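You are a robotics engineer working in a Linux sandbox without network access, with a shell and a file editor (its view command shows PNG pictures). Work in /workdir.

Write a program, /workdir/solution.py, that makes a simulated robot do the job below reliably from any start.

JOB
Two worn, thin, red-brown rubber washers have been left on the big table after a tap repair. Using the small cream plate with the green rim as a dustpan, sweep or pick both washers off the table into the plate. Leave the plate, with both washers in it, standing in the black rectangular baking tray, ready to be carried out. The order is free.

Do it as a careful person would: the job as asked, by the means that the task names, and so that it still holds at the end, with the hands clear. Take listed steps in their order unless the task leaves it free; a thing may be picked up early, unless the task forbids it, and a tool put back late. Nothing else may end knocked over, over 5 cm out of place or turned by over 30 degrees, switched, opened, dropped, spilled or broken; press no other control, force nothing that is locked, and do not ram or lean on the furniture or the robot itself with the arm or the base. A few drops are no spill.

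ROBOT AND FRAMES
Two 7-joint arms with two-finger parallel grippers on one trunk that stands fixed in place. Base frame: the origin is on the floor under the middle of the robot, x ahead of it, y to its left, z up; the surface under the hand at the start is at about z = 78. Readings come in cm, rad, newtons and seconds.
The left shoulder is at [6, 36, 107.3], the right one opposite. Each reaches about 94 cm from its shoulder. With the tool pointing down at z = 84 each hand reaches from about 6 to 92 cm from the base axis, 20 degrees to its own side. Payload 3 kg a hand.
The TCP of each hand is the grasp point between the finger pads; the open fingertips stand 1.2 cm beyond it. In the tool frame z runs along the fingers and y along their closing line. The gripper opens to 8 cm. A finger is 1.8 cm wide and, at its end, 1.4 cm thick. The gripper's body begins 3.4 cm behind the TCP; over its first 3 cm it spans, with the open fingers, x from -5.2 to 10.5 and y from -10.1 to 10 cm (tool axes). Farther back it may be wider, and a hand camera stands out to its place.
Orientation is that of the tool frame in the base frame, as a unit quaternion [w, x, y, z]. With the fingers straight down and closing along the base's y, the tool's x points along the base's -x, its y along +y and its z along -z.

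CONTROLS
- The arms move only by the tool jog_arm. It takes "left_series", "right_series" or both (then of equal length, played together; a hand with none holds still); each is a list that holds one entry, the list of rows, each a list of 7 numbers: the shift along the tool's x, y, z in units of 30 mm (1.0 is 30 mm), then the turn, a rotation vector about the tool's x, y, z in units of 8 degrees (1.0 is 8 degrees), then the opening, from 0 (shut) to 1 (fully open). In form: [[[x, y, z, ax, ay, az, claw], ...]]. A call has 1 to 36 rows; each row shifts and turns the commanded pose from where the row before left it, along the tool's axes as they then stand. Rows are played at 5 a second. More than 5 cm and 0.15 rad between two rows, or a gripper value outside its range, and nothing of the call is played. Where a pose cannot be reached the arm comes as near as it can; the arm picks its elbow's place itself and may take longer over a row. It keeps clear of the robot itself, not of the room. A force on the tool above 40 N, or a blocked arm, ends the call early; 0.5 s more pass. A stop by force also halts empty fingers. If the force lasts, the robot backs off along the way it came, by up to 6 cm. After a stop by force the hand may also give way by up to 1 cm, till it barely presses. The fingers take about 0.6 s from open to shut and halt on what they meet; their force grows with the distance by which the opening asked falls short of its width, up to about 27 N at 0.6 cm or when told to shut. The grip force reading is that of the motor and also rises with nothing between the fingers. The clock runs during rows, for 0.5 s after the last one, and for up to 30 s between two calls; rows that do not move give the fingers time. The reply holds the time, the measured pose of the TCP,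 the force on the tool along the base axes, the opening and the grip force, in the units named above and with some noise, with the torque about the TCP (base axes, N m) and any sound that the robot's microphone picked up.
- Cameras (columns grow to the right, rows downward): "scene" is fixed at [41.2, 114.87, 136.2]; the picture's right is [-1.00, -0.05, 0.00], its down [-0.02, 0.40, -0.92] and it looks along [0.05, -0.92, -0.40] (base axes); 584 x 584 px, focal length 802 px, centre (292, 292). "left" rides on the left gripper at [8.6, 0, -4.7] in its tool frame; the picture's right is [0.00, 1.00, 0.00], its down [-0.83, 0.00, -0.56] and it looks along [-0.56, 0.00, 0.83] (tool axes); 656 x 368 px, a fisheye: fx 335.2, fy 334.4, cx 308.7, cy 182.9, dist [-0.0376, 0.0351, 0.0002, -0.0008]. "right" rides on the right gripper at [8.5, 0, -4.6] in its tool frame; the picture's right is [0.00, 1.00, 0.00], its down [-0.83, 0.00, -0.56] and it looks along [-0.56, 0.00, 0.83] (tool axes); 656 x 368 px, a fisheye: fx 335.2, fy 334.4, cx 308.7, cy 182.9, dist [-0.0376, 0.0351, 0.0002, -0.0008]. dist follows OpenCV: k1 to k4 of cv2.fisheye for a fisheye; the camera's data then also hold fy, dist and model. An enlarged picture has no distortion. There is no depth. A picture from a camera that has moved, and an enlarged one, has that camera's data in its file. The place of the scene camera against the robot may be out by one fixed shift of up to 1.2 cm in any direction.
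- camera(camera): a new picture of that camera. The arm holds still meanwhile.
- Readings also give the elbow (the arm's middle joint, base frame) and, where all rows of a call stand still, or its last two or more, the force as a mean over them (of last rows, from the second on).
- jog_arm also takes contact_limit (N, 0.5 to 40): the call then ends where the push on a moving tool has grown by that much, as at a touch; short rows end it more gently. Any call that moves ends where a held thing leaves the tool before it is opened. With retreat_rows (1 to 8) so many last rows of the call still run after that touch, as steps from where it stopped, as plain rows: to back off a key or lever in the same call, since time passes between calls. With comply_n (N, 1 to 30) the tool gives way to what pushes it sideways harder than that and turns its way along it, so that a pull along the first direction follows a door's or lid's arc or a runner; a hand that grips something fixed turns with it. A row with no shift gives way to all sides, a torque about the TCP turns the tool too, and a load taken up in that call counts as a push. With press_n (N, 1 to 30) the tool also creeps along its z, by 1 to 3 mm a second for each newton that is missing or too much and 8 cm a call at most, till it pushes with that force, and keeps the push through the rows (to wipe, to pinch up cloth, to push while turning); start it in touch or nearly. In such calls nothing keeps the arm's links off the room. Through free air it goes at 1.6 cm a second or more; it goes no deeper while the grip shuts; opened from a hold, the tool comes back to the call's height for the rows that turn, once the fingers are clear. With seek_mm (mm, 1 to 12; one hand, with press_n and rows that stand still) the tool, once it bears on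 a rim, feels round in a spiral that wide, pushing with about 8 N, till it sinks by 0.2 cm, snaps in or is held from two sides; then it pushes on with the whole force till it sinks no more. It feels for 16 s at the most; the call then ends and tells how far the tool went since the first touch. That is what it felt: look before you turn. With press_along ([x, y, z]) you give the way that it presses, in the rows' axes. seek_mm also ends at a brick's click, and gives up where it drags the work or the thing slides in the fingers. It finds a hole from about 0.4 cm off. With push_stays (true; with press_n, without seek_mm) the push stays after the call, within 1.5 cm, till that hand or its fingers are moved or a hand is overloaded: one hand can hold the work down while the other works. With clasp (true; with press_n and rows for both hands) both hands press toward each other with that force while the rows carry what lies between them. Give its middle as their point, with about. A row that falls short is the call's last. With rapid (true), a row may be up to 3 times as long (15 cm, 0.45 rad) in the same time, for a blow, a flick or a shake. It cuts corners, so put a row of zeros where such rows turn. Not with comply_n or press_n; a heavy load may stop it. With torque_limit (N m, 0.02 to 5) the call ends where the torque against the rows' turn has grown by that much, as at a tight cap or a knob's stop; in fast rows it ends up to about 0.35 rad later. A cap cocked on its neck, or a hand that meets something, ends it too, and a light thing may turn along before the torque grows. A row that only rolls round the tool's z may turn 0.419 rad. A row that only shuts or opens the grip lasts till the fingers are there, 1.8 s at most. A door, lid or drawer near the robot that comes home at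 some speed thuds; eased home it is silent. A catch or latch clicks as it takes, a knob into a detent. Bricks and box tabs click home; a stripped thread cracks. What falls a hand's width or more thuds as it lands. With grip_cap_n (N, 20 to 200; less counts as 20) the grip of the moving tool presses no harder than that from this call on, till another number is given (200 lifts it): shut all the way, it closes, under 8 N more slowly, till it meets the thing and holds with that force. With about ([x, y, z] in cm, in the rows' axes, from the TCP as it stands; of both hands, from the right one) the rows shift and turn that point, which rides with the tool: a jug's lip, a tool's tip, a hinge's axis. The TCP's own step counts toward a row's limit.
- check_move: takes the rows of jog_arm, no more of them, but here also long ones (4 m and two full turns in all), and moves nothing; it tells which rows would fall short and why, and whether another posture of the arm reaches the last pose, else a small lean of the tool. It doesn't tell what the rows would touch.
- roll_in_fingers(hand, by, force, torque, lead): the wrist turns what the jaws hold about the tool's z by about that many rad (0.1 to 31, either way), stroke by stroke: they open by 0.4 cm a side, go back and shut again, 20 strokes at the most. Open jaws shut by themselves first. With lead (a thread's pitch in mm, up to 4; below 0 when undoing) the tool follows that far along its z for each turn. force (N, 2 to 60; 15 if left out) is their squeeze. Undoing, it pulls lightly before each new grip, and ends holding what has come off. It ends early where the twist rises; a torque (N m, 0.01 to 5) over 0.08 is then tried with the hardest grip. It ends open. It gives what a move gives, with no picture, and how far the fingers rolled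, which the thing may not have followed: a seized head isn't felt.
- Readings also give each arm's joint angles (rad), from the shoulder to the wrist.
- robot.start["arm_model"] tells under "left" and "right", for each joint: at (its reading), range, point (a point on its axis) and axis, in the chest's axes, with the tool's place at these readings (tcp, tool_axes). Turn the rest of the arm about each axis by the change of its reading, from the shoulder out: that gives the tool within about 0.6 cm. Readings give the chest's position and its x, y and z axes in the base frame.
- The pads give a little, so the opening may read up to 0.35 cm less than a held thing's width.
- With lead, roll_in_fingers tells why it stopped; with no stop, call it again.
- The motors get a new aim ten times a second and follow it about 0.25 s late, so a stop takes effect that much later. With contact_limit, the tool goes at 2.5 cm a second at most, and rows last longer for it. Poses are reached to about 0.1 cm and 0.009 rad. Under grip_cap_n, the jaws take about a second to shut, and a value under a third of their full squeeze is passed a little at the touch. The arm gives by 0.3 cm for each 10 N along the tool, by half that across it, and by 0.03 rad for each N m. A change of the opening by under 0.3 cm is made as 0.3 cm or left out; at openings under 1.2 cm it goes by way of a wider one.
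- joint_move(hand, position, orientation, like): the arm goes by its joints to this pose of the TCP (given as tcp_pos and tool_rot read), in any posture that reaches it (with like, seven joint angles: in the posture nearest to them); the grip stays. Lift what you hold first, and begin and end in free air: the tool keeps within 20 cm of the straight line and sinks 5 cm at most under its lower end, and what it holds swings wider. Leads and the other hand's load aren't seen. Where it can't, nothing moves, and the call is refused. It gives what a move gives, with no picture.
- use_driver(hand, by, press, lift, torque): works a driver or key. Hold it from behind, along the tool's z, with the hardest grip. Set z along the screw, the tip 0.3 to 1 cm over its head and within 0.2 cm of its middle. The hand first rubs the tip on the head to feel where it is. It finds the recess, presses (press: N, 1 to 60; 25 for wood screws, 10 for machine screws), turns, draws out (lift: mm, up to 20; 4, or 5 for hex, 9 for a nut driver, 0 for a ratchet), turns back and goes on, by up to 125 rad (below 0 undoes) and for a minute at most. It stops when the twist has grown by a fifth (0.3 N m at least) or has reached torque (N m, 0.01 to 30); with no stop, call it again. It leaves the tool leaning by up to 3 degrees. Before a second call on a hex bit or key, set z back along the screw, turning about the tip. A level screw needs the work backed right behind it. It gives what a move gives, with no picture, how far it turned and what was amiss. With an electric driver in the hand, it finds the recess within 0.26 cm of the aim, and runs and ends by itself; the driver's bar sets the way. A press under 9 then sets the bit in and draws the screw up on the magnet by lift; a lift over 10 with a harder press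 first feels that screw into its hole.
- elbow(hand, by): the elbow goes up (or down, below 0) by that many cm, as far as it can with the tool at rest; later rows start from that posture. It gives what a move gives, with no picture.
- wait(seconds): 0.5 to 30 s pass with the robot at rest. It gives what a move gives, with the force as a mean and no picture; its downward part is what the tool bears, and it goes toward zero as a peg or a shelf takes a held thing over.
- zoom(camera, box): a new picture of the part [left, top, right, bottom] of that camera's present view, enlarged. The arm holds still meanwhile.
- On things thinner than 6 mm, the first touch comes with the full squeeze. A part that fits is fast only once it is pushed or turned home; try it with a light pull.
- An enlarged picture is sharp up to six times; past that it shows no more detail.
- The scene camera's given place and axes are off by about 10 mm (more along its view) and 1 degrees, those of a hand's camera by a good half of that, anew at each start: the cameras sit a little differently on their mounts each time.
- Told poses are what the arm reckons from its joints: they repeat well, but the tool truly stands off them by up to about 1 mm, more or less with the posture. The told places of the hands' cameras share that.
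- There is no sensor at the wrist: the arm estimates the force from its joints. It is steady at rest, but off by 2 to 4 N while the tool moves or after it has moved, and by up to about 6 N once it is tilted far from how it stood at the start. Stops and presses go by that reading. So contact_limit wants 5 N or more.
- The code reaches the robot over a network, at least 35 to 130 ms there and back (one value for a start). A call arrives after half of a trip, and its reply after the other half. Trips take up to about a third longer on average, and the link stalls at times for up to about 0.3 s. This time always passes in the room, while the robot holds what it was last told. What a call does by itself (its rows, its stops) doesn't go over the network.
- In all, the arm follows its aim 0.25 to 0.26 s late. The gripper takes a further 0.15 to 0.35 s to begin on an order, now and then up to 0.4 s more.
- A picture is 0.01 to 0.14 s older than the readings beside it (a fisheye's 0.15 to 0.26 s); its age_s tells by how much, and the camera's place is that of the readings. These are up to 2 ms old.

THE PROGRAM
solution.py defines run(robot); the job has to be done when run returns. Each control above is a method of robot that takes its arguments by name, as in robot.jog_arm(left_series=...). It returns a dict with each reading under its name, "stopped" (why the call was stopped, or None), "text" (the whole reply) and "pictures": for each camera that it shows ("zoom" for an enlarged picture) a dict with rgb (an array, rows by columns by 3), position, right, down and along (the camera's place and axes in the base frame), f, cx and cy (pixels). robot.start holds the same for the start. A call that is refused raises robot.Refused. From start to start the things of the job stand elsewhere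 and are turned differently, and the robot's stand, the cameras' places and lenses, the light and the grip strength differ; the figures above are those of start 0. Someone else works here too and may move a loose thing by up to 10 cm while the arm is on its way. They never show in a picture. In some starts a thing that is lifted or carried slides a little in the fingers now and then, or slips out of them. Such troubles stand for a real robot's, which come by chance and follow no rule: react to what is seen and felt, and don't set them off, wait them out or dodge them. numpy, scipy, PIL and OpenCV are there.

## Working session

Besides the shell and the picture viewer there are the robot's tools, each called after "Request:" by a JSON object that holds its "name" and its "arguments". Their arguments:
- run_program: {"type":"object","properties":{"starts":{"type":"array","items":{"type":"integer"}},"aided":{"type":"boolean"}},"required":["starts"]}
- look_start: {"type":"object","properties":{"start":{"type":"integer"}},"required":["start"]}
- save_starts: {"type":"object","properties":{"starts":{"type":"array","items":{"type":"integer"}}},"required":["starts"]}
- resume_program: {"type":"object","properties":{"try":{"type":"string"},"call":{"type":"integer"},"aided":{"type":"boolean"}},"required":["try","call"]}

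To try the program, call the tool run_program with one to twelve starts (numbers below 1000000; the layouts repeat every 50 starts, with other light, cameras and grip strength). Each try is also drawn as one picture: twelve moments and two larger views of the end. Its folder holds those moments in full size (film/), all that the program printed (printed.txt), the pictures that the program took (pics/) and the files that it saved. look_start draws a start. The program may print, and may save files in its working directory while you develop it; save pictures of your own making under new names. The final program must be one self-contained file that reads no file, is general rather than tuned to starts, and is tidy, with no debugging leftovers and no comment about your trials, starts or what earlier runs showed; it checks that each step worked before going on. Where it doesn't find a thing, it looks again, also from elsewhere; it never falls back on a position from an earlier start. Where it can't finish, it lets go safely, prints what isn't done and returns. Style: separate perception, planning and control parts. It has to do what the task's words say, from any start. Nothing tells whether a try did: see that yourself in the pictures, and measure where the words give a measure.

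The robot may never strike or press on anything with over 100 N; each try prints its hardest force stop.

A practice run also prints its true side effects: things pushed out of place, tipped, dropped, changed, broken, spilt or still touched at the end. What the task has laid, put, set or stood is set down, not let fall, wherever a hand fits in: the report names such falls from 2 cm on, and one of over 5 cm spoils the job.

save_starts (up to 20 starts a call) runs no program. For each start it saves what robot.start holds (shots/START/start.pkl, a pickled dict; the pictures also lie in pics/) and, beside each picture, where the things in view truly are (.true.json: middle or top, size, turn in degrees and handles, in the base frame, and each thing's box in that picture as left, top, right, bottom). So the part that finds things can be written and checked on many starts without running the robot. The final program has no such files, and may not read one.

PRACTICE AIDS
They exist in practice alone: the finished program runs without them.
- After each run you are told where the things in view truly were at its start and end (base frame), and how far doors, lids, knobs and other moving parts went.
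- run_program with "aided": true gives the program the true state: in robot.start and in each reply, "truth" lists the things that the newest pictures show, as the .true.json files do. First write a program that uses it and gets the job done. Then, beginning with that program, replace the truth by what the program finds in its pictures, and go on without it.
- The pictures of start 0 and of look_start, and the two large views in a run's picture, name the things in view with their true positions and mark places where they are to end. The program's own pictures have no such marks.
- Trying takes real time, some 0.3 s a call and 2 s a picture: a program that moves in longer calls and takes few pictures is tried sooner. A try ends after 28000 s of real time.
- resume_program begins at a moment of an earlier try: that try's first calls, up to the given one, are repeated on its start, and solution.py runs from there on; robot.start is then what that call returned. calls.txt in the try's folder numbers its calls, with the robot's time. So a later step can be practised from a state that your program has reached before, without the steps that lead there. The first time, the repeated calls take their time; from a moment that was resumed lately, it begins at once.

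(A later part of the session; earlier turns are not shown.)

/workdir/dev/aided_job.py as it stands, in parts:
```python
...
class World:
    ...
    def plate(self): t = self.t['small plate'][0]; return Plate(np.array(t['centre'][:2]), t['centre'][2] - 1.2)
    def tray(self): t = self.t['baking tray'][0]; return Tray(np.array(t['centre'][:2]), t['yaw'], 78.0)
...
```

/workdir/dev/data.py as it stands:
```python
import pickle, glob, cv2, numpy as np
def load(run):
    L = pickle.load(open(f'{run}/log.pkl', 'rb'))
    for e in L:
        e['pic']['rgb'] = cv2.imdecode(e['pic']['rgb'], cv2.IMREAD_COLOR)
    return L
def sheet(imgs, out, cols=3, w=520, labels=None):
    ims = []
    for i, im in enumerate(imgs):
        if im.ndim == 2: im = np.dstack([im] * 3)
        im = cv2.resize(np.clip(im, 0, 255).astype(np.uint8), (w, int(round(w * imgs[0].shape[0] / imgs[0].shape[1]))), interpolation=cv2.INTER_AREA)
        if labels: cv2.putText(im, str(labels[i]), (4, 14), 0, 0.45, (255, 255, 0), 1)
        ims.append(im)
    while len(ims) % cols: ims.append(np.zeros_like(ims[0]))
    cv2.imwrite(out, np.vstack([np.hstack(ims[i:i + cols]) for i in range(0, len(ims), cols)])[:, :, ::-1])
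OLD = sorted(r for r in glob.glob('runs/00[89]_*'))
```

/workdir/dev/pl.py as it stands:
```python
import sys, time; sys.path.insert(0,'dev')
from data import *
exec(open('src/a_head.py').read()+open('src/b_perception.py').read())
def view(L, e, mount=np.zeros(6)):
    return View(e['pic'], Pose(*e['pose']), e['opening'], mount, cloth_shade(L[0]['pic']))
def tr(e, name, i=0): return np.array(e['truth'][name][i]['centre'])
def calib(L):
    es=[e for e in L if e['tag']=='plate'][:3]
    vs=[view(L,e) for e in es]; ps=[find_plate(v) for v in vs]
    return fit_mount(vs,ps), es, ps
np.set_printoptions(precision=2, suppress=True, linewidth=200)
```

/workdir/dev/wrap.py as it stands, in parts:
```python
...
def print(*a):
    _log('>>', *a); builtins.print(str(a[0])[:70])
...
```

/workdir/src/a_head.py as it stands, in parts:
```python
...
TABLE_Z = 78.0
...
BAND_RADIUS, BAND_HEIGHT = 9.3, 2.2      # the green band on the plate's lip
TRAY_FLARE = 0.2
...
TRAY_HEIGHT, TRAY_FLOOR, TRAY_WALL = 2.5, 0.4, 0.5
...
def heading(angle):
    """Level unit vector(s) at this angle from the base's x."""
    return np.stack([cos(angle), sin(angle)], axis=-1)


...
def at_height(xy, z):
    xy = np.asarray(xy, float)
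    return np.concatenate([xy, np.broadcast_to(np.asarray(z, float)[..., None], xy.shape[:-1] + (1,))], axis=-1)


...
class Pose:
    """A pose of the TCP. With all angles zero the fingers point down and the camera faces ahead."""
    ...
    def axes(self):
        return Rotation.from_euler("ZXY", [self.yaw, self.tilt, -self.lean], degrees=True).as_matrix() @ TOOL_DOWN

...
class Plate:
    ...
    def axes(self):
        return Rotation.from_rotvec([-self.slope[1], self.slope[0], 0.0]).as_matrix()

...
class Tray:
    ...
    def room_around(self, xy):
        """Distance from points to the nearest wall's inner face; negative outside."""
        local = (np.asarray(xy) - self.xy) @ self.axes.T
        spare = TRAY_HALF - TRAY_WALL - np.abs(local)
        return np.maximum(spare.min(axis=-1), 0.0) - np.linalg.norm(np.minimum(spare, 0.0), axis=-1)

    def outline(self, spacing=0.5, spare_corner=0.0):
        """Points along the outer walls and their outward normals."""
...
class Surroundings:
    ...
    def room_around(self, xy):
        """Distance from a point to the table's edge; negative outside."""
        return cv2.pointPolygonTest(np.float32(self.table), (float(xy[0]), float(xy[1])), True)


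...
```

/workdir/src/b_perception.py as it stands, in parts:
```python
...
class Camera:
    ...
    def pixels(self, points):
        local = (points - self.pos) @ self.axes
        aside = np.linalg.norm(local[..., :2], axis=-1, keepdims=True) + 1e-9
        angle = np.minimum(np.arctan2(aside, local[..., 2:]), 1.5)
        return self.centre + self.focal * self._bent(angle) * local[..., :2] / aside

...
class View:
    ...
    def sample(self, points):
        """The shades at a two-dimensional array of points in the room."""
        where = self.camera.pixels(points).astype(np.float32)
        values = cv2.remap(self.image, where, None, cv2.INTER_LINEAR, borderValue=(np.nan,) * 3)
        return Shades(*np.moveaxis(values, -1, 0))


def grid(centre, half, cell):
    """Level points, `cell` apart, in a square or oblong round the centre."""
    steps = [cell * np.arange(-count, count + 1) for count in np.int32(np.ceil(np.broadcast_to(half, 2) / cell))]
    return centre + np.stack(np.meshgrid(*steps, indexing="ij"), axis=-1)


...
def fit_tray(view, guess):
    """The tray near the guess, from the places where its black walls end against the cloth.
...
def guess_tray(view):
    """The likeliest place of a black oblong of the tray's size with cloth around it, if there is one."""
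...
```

View /workdir/dev/t.png

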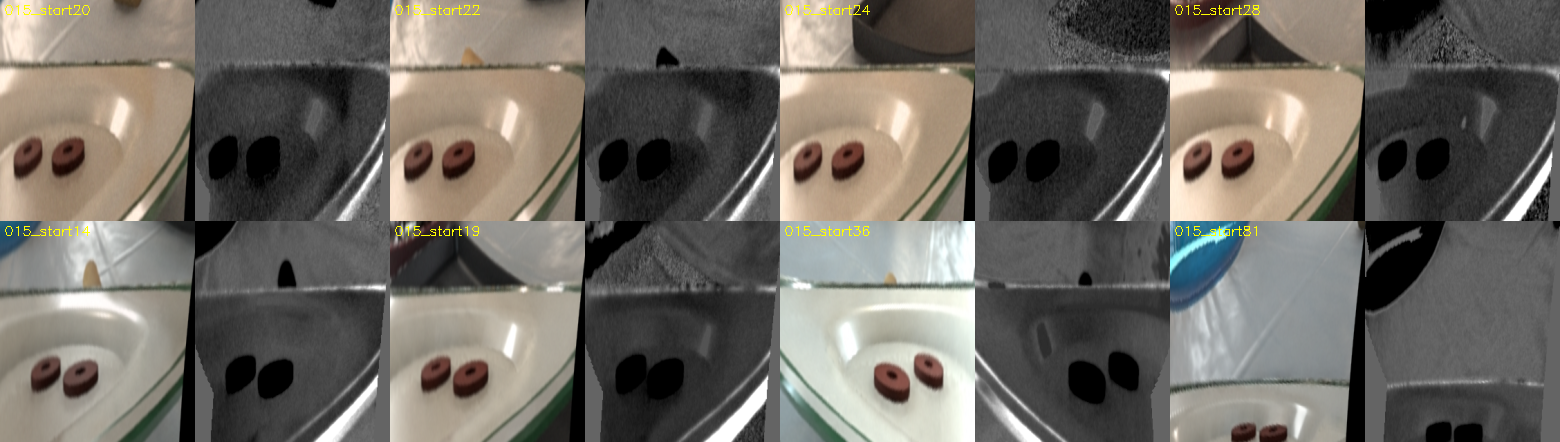

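```bash
cd /workdir && cat > dev/t4.py <<'E'
exec(open('dev/pl.py').read()+open('src/c_plan.py').read())
def held_plate(pose):
    side=int(np.sign(pose.tilt)); out=heading(pose.yaw-90*side)
    return Plate(pose.pos[:2]-5.7*out,pose.pos[2]-3.45,tuple(-out*np.radians(20)))
def droop(view, plate, grip):
    downhill = np.degrees(np.arctan2(plate.slope[1], plate.slope[0]))
    far = plate.band_centre + BAND_RADIUS * heading(downhill + np.arange(-40.0, 41.0, 2.0)) @ plate.axes.T[:2]
    angles = np.arange(-8.0, 20.0, 0.1)
    turns = Rotation.from_rotvec(np.outer(angles, at_height(heading(downhill + 90.0), 0.0)), degrees=True).as_matrix()
    shades = view.sample(grip + (far - grip) @ turns.transpose(0, 2, 1))
    bandlike = gaussian_filter1d(shades.green - 0.2 * shades.light, 2.0, axis=0)
    step = np.median(np.nan_to_num(bandlike[:-10] - bandlike[10:]), axis=1)
    i=step.argmax()
    return angles[i], step[i]*100, step[np.abs(angles[:-10]-angles[i])>2].max()*100
for r in sorted(glob.glob('runs/01[45]_*')):
    L=load(r); o=[]
    for e in L:
        if e['tag'] in('move_plate','carry_plate','take_plate'):
            v=view(L,e,e['mount']); t=e['truth']['small plate'][0]; pose=Pose(*e['pose'])
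            d,s,f=droop(v,held_plate(pose),pose.pos)
            o.append(f"{d:.1f}({s:.0f}:{f:.0f})/{t['tilt']-20}")
    print(r[5:],' '.join(o))
E
python dev/t4.py
```

```text
014_start0 0.2(16:3)/0 11.8(17:3)/10 11.7(16:4)/9 11.6(17:4)/9 11.4(17:2)/9 11.2(16:2)/9 2.1(19:1)/0 2.7(16:1)/0
014_start5 0.4(20:3)/0 0.5(20:4)/0 0.3(19:3)/0 0.2(22:2)/0 0.5(21:3)/0 0.5(21:2)/0 0.5(21:2)/0 0.6(21:2)/0
015_start0 -0.6(16:3)/0 -0.1(17:4)/0 -0.3(21:3)/0 0.1(18:4)/0 -0.0(19:2)/0 -2.9(21:1)/-2 -2.8(24:1)/-2 -3.0(22:1)/-2 -3.1(21:1)/-2 -2.9(23:1)/-2
015_start1 -0.8(17:2)/-1 -0.0(15:2)/0 -0.0(15:3)/0 -0.0(18:3)/0 -0.2(16:3)/0 -0.2(18:2)/0 0.2(19:1)/0 0.2(17:1)/1 -0.0(17:2)/0 -0.1(17:1)/0
015_start10 0.1(24:4)/0 1.2(22:6)/1 1.0(23:3)/1 1.4(23:2)/2 1.0(24:6)/1 0.8(24:3)/1 0.8(27:4)/1 0.6(24:4)/1 0.8(22:4)/1 0.1(21:4)/1
015_start2 -0.8(16:1)/0 -0.5(15:1)/0 -0.3(13:1)/0 -0.2(14:3)/0 -0.1(15:1)/0 -0.2(16:2)/0 -0.2(17:1)/0 -0.4(16:2)/0 -0.4(17:1)/0
015_start21 -0.4(23:2)/-1 9.7(23:1)/9 9.5(23:1)/8 9.7(21:2)/9 -0.6(25:1)/0 0.1(25:0)/0 0.1(20:1)/0 -0.1(21:1)/0 -0.2(20:1)/0 -0.5(22:5)/0 -0.1(24:1)/0 -0.2(22:1)/0
015_start24 
015_start3 -0.4(23:1)/0 -0.5(23:2)/0 -0.5(23:1)/0 -0.5(20:1)/0 -0.5(21:1)/0 -0.6(20:2)/0 -0.6(20:2)/0 -0.5(21:3)/0 -0.7(23:3)/0 -0.5(22:4)/0
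015_start8 -0.5(22:2)/0 13.3(16:1)/12 13.4(16:1)/12 13.3(16:2)/12 13.2(15:2)/12 13.5(16:2)/12 13.5(16:1)/12 -7.6(3:2)/15
```

```bash
cd /workdir && cat > dev/t3.py <<'E'
exec(open('dev/t4.py').read().split('def droop')[0])
def hide(view, points):
    mask=cv2.fillConvexPoly(np.zeros(view.image.shape[:2], np.uint8), cv2.convexHull(np.int32(view.camera.pixels(points))), 1)
    view.image[mask>0]=np.nan
def missing(view, tray):
    edge, normal = tray.outline(spacing=1.0, spare_corner=2.0)
    facing = np.sum((view.camera.pos[:2] - edge) * normal, axis=1) > TRAY_FLARE * (view.camera.pos[2] - TABLE_Z)
    offsets = np.array([-1.6,-1.2,1.2,1.6])
    shades = view.sample(at_height(edge + (offsets[:, None] - facing * TRAY_FLARE * TRAY_HEIGHT)[..., None] * normal, TABLE_Z + ~facing * TRAY_HEIGHT))
    step = shades.light[2:].mean(0) - shades.light[:2].mean(0)
    near = np.linalg.norm(edge - view.camera.pos[:2], axis=1) < 30
    return np.sum(near & (np.abs(step) < 0.2) & (shades.cloth|shades.black).all(0)), np.sum(near & (step>=0.2))
rng=np.random.default_rng(0)
for r in ['014_start5','015_start0','015_start1','015_start2','015_start3','015_start10','015_start21']:
    L=load('runs/'+r); e0=[e for e in L if e['tag']=='tray_from_above'][-2]
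    v=view(L,e0,e0['mount']); tray=fit_tray(v,guess_tray(v))[0]
    es=[e for e in L if e['tag']=='carry_plate']; vs=[]
    for e in es:
        v=view(L,e,e['mount']); pl=held_plate(Pose(*e['pose']))
        ring_=10.3*heading(np.arange(0,360,5.))@pl.axes.T[:2]
        hide(v,np.vstack([pl.band_centre+ring_+0.6*pl.axes[:,2],pl.band_centre+ring_-0.8*pl.axes[:,2]])); vs.append(v)
    print(r,'true',[tuple(map(int,missing(v,tray))) for v in vs])
    for d in (2,3,5,9):
        print('   ',d,[(int(max(missing(v,Tray(tray.xy+d*heading(a),tray.yaw))[0] for v in vs[-3:])),int(missing(vs[-1],Tray(tray.xy+d*heading(a),tray.yaw))[0])) for a in range(0,360,45)])
E
python dev/t3.py
```

```text
Traceback (most recent call last):
  File "/workdir/dev/t3.py", line 15, in <module>
    L=load('runs/'+r); e0=[e for e in L if e['tag']=='tray_from_above'][-2]
                          ~~~~~~~~~~~~~~~~~~~~~~~~~~~~~~~~~~~~~~~~~~~~~^^^^
IndexError: list index out of range
```

```bash
cd /workdir && sed -i "s/'014_start5',//" dev/t3.py && python dev/t3.py
```

```text
015_start0 true [(0, 0), (0, 0), (0, 0), (0, 0), (0, 11), (0, 8), (0, 0), (0, 0), (0, 7)]
    2 [(2, 0), (0, 0), (1, 1), (1, 1), (3, 3), (1, 1), (2, 2), (0, 0)]
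    3 [(2, 0), (3, 0), (1, 0), (0, 0), (1, 1), (4, 4), (1, 1), (0, 0)]
    5 [(1, 0), (4, 0), (4, 0), (0, 0), (12, 12), (15, 15), (5, 5), (0, 0)]
    9 [(10, 0), (13, 0), (4, 0), (0, 0), (14, 14), (12, 11), (18, 18), (11, 11)]
015_start1 true [(0, 0), (0, 0), (0, 0), (0, 0), (0, 0), (0, 0), (0, 2), (0, 16), (0, 10)]
    2 [(4, 4), (6, 6), (2, 1), (0, 0), (5, 2), (4, 1), (8, 1), (5, 4)]
    3 [(8, 8), (7, 7), (6, 6), (1, 0), (5, 2), (7, 0), (8, 4), (7, 6)]
    5 [(15, 15), (17, 17), (8, 8), (1, 0), (8, 1), (14, 0), (12, 8), (9, 9)]
    9 [(13, 13), (4, 4), (16, 16), (2, 1), (10, 0), (20, 0), (10, 10), (5, 5)]
015_start2 true [(0, 0), (0, 0), (0, 0), (0, 0), (0, 0), (0, 2), (0, 16), (0, 12)]
    2 [(1, 0), (7, 7), (1, 1), (1, 0), (10, 2), (10, 3), (1, 0), (0, 0)]
    3 [(7, 7), (8, 8), (1, 1), (0, 0), (9, 0), (11, 0), (10, 1), (0, 0)]
    5 [(14, 14), (16, 16), (11, 11), (4, 0), (16, 0), (14, 0), (13, 0), (0, 0)]
    9 [(8, 8), (13, 13), (16, 16), (12, 0), (12, 0), (13, 0), (21, 5), (12, 12)]
015_start3 true [(0, 0), (0, 0), (0, 0), (0, 3), (0, 10), (0, 14), (0, 23), (0, 22), (0, 18)]
    2 [(18, 0), (3, 3), (1, 1), (1, 1), (2, 1), (5, 0), (0, 0), (16, 4)]
    3 [(19, 19), (4, 4), (2, 2), (1, 1), (2, 2), (6, 5), (18, 4), (15, 13)]
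    5 [(25, 25), (7, 1), (1, 0), (10, 0), (16, 6), (8, 8), (23, 21), (18, 17)]
    9 [(25, 25), (20, 12), (12, 0), (0, 0), (11, 11), (15, 15), (19, 15), (18, 18)]
015_start10 true [(0, 0), (0, 0), (0, 0), (0, 0), (0, 0), (0, 0), (0, 5), (0, 13), (0, 9)]
    2 [(0, 0), (3, 0), (3, 3), (3, 0), (0, 0), (3, 0), (10, 4), (4, 0)]
    3 [(2, 0), (3, 3), (6, 4), (3, 3), (0, 0), (12, 3), (6, 1), (12, 3)]
    5 [(4, 0), (5, 5), (16, 16), (6, 6), (3, 0), (7, 0), (12, 0), (7, 0)]
    9 [(9, 9), (15, 15), (4, 4), (20, 20), (6, 0), (9, 0), (18, 0), (19, 2)]
015_start21 true [(0, 0), (0, 0), (0, 0), (0, 0), (0, 0), (0, 0), (0, 0), (0, 0), (0, 24), (0, 6)]
    2 [(5, 0), (0, 0), (4, 4), (0, 0), (0, 0), (13, 1), (12, 0), (13, 1)]
    3 [(8, 0), (7, 0), (19, 19), (21, 21), (0, 0), (14, 2), (5, 0), (11, 0)]
    5 [(7, 0), (19, 19), (29, 29), (19, 19), (0, 0), (6, 0), (11, 0), (16, 0)]
    9 [(7, 0), (31, 31), (1, 0), (2, 2), (6, 6), (11, 7), (22, 0), (8, 0)]
```

```bash
cd /workdir && python - <<'E'
s=open('dev/t3.py').read()
a=s.index("def missing"); b=s.index("rng=")
s=s[:a]+'''def missing(view, tray):
    cell=0.5
    xy = grid(view.camera.pos[:2], 45.0, cell)
    shades = view.sample(at_height(xy, TABLE_Z))
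    foot=view.camera.pos[:2]
    over = xy + (foot - xy) * TRAY_HEIGHT / (view.camera.pos[2] - TABLE_Z)
    room = np.maximum(tray.room_around(xy), tray.room_around(over))
    far=np.linalg.norm(xy-foot,axis=-1)
    bright=(room>0.8)&shades.neutral&(shades.light>-0.35)
    dark=(room<-2.0)&shades.black&(shades.light<-1.0)&(far<22)
    return bright.sum()*cell**2, dark.sum()*cell**2
'''+s[b:]
s=s.replace("int(max(missing(v,Tray(tray.xy+d*heading(a),tray.yaw))[0] for v in vs[-3:])),int(missing(vs[-1],Tray(tray.xy+d*heading(a),tray.yaw))[0])","int(max(sum(missing(v,Tray(tray.xy+d*heading(a),tray.yaw))) for v in vs[-3:])),int(sum(missing(vs[-1],Tray(tray.xy+d*heading(a),tray.yaw))))")
open('dev/t3.py','w').write(s)
E
python dev/t3.py
```

```text
015_start0 true [(0, 0), (0, 0), (0, 0), (0, 0), (0, 0), (0, 0), (0, 0), (0, 0), (0, 0)]
    2 [(0, 0), (5, 5), (0, 0), (0, 0), (4, 4), (14, 14), (0, 0), (0, 0)]
    3 [(9, 9), (12, 12), (3, 3), (0, 0), (23, 23), (44, 44), (15, 15), (6, 6)]
    5 [(16, 16), (24, 17), (13, 13), (0, 0), (64, 64), (112, 112), (75, 75), (18, 18)]
    9 [(48, 17), (66, 17), (29, 17), (0, 0), (159, 159), (256, 256), (212, 212), (67, 67)]
015_start1 true [(0, 1), (0, 0), (0, 0), (0, 0), (0, 0), (0, 0), (0, 0), (0, 0), (0, 0)]
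    2 [(0, 0), (18, 18), (1, 1), (0, 0), (0, 0), (6, 6), (2, 0), (0, 0)]
    3 [(22, 22), (55, 55), (23, 23), (2, 0), (11, 7), (18, 18), (9, 9), (12, 6)]
    5 [(89, 89), (131, 131), (69, 69), (10, 0), (42, 22), (46, 29), (38, 33), (50, 27)]
    9 [(228, 228), (269, 269), (141, 141), (10, 0), (88, 29), (102, 29), (114, 65), (113, 111)]
015_start2 true [(0, 0), (0, 0), (0, 0), (0, 0), (0, 0), (0, 0), (0, 0), (0, 0)]
    2 [(2, 2), (12, 11), (0, 0), (0, 0), (2, 2), (6, 6), (0, 0), (1, 0)]
    3 [(31, 26), (51, 40), (6, 6), (0, 0), (12, 12), (18, 18), (7, 6), (16, 8)]
    5 [(107, 98), (118, 109), (45, 32), (0, 0), (31, 27), (44, 31), (36, 26), (47, 15)]
    9 [(259, 259), (243, 243), (97, 87), (0, 0), (78, 31), (99, 31), (94, 43), (98, 41)]
015_start3 true [(0, 0), (0, 0), (0, 0), (0, 0), (0, 0), (0, 0), (0, 0), (0, 0), (0, 0)]
    2 [(0, 0), (0, 0), (0, 0), (0, 0), (0, 0), (4, 3), (2, 0), (2, 2)]
    3 [(17, 17), (0, 0), (0, 0), (2, 2), (1, 0), (14, 14), (14, 13), (31, 31)]
    5 [(67, 67), (3, 0), (1, 0), (43, 4), (32, 9), (47, 47), (72, 72), (105, 105)]
    9 [(156, 156), (13, 4), (38, 4), (104, 4), (93, 19), (120, 120), (256, 256), (268, 268)]
015_start10 true [(0, 0), (0, 0), (0, 0), (0, 0), (0, 0), (0, 0), (0, 0), (0, 0), (0, 0)]
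    2 [(0, 0), (1, 1), (16, 15), (1, 0), (0, 0), (0, 0), (8, 6), (0, 0)]
    3 [(12, 0), (19, 19), (54, 41), (17, 17), (0, 0), (8, 6), (23, 23), (7, 6)]
    5 [(26, 0), (82, 60), (125, 100), (59, 49), (0, 0), (35, 28), (55, 40), (38, 28)]
    9 [(67, 19), (204, 153), (240, 240), (124, 96), (0, 0), (80, 42), (114, 42), (92, 42)]
015_start21 true [(0, 0), (0, 0), (0, 0), (0, 0), (0, 0), (0, 0), (0, 0), (0, 0), (0, 0), (0, 0)]
    2 [(0, 0), (0, 0), (15, 15), (3, 3), (6, 0), (3, 0), (3, 1), (0, 0)]
    3 [(7, 0), (5, 5), (72, 50), (39, 34), (7, 0), (4, 1), (23, 1), (13, 1)]
    5 [(25, 0), (60, 41), (183, 108), (133, 84), (7, 0), (22, 1), (66, 1), (48, 1)]
    9 [(40, 0), (161, 81), (276, 265), (240, 204), (23, 23), (72, 16), (148, 1), (128, 1)]
```

```bash
cd /workdir && sed -i 's/&(far<22)/\&(far<32)\&(room>-9)/' dev/t3.py && python dev/t3.py | grep -v "^    [23] "
```

```text
015_start0 true [(0, 0), (0, 0), (0, 0), (0, 0), (0, 0), (0, 0), (0, 0), (0, 0), (0, 0)]
    5 [(16, 16), (24, 17), (13, 13), (0, 0), (64, 64), (112, 112), (75, 75), (18, 18)]
    9 [(48, 17), (64, 17), (29, 17), (0, 0), (159, 159), (247, 247), (212, 212), (67, 67)]
015_start1 true [(0, 0), (0, 0), (0, 0), (0, 0), (0, 0), (0, 0), (0, 0), (0, 0), (0, 0)]
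    5 [(89, 89), (131, 131), (69, 69), (10, 0), (49, 23), (64, 30), (45, 34), (50, 27)]
    9 [(228, 228), (260, 260), (141, 141), (10, 0), (112, 31), (129, 30), (119, 67), (113, 110)]
015_start2 true [(0, 0), (0, 0), (0, 0), (0, 0), (0, 0), (0, 0), (0, 0), (0, 0)]
    5 [(107, 98), (118, 109), (45, 32), (0, 0), (42, 30), (64, 34), (41, 29), (47, 15)]
    9 [(259, 259), (237, 237), (97, 87), (2, 2), (118, 34), (144, 33), (119, 47), (98, 41)]
015_start3 true [(0, 0), (0, 0), (0, 0), (0, 0), (0, 0), (0, 0), (0, 0), (0, 0), (0, 0)]
    5 [(77, 77), (24, 24), (21, 21), (43, 6), (32, 11), (48, 48), (72, 72), (105, 105)]
    9 [(179, 179), (33, 33), (38, 35), (104, 30), (93, 35), (120, 120), (257, 257), (268, 268)]
015_start10 true [(0, 0), (0, 0), (0, 0), (0, 0), (0, 0), (0, 0), (0, 0), (0, 0), (0, 0)]
    5 [(26, 0), (82, 60), (125, 100), (59, 49), (0, 0), (38, 28), (63, 40), (41, 28)]
    9 [(67, 19), (204, 153), (228, 228), (124, 96), (0, 0), (91, 42), (126, 42), (102, 42)]
015_start21 true [(0, 0), (0, 0), (0, 0), (0, 0), (0, 0), (0, 0), (0, 0), (0, 0), (0, 0), (0, 0)]
    5 [(40, 12), (75, 51), (183, 108), (133, 84), (7, 0), (22, 1), (66, 6), (55, 7)]
    9 [(71, 12), (192, 93), (274, 257), (240, 204), (23, 23), (72, 22), (182, 14), (164, 14)]
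```

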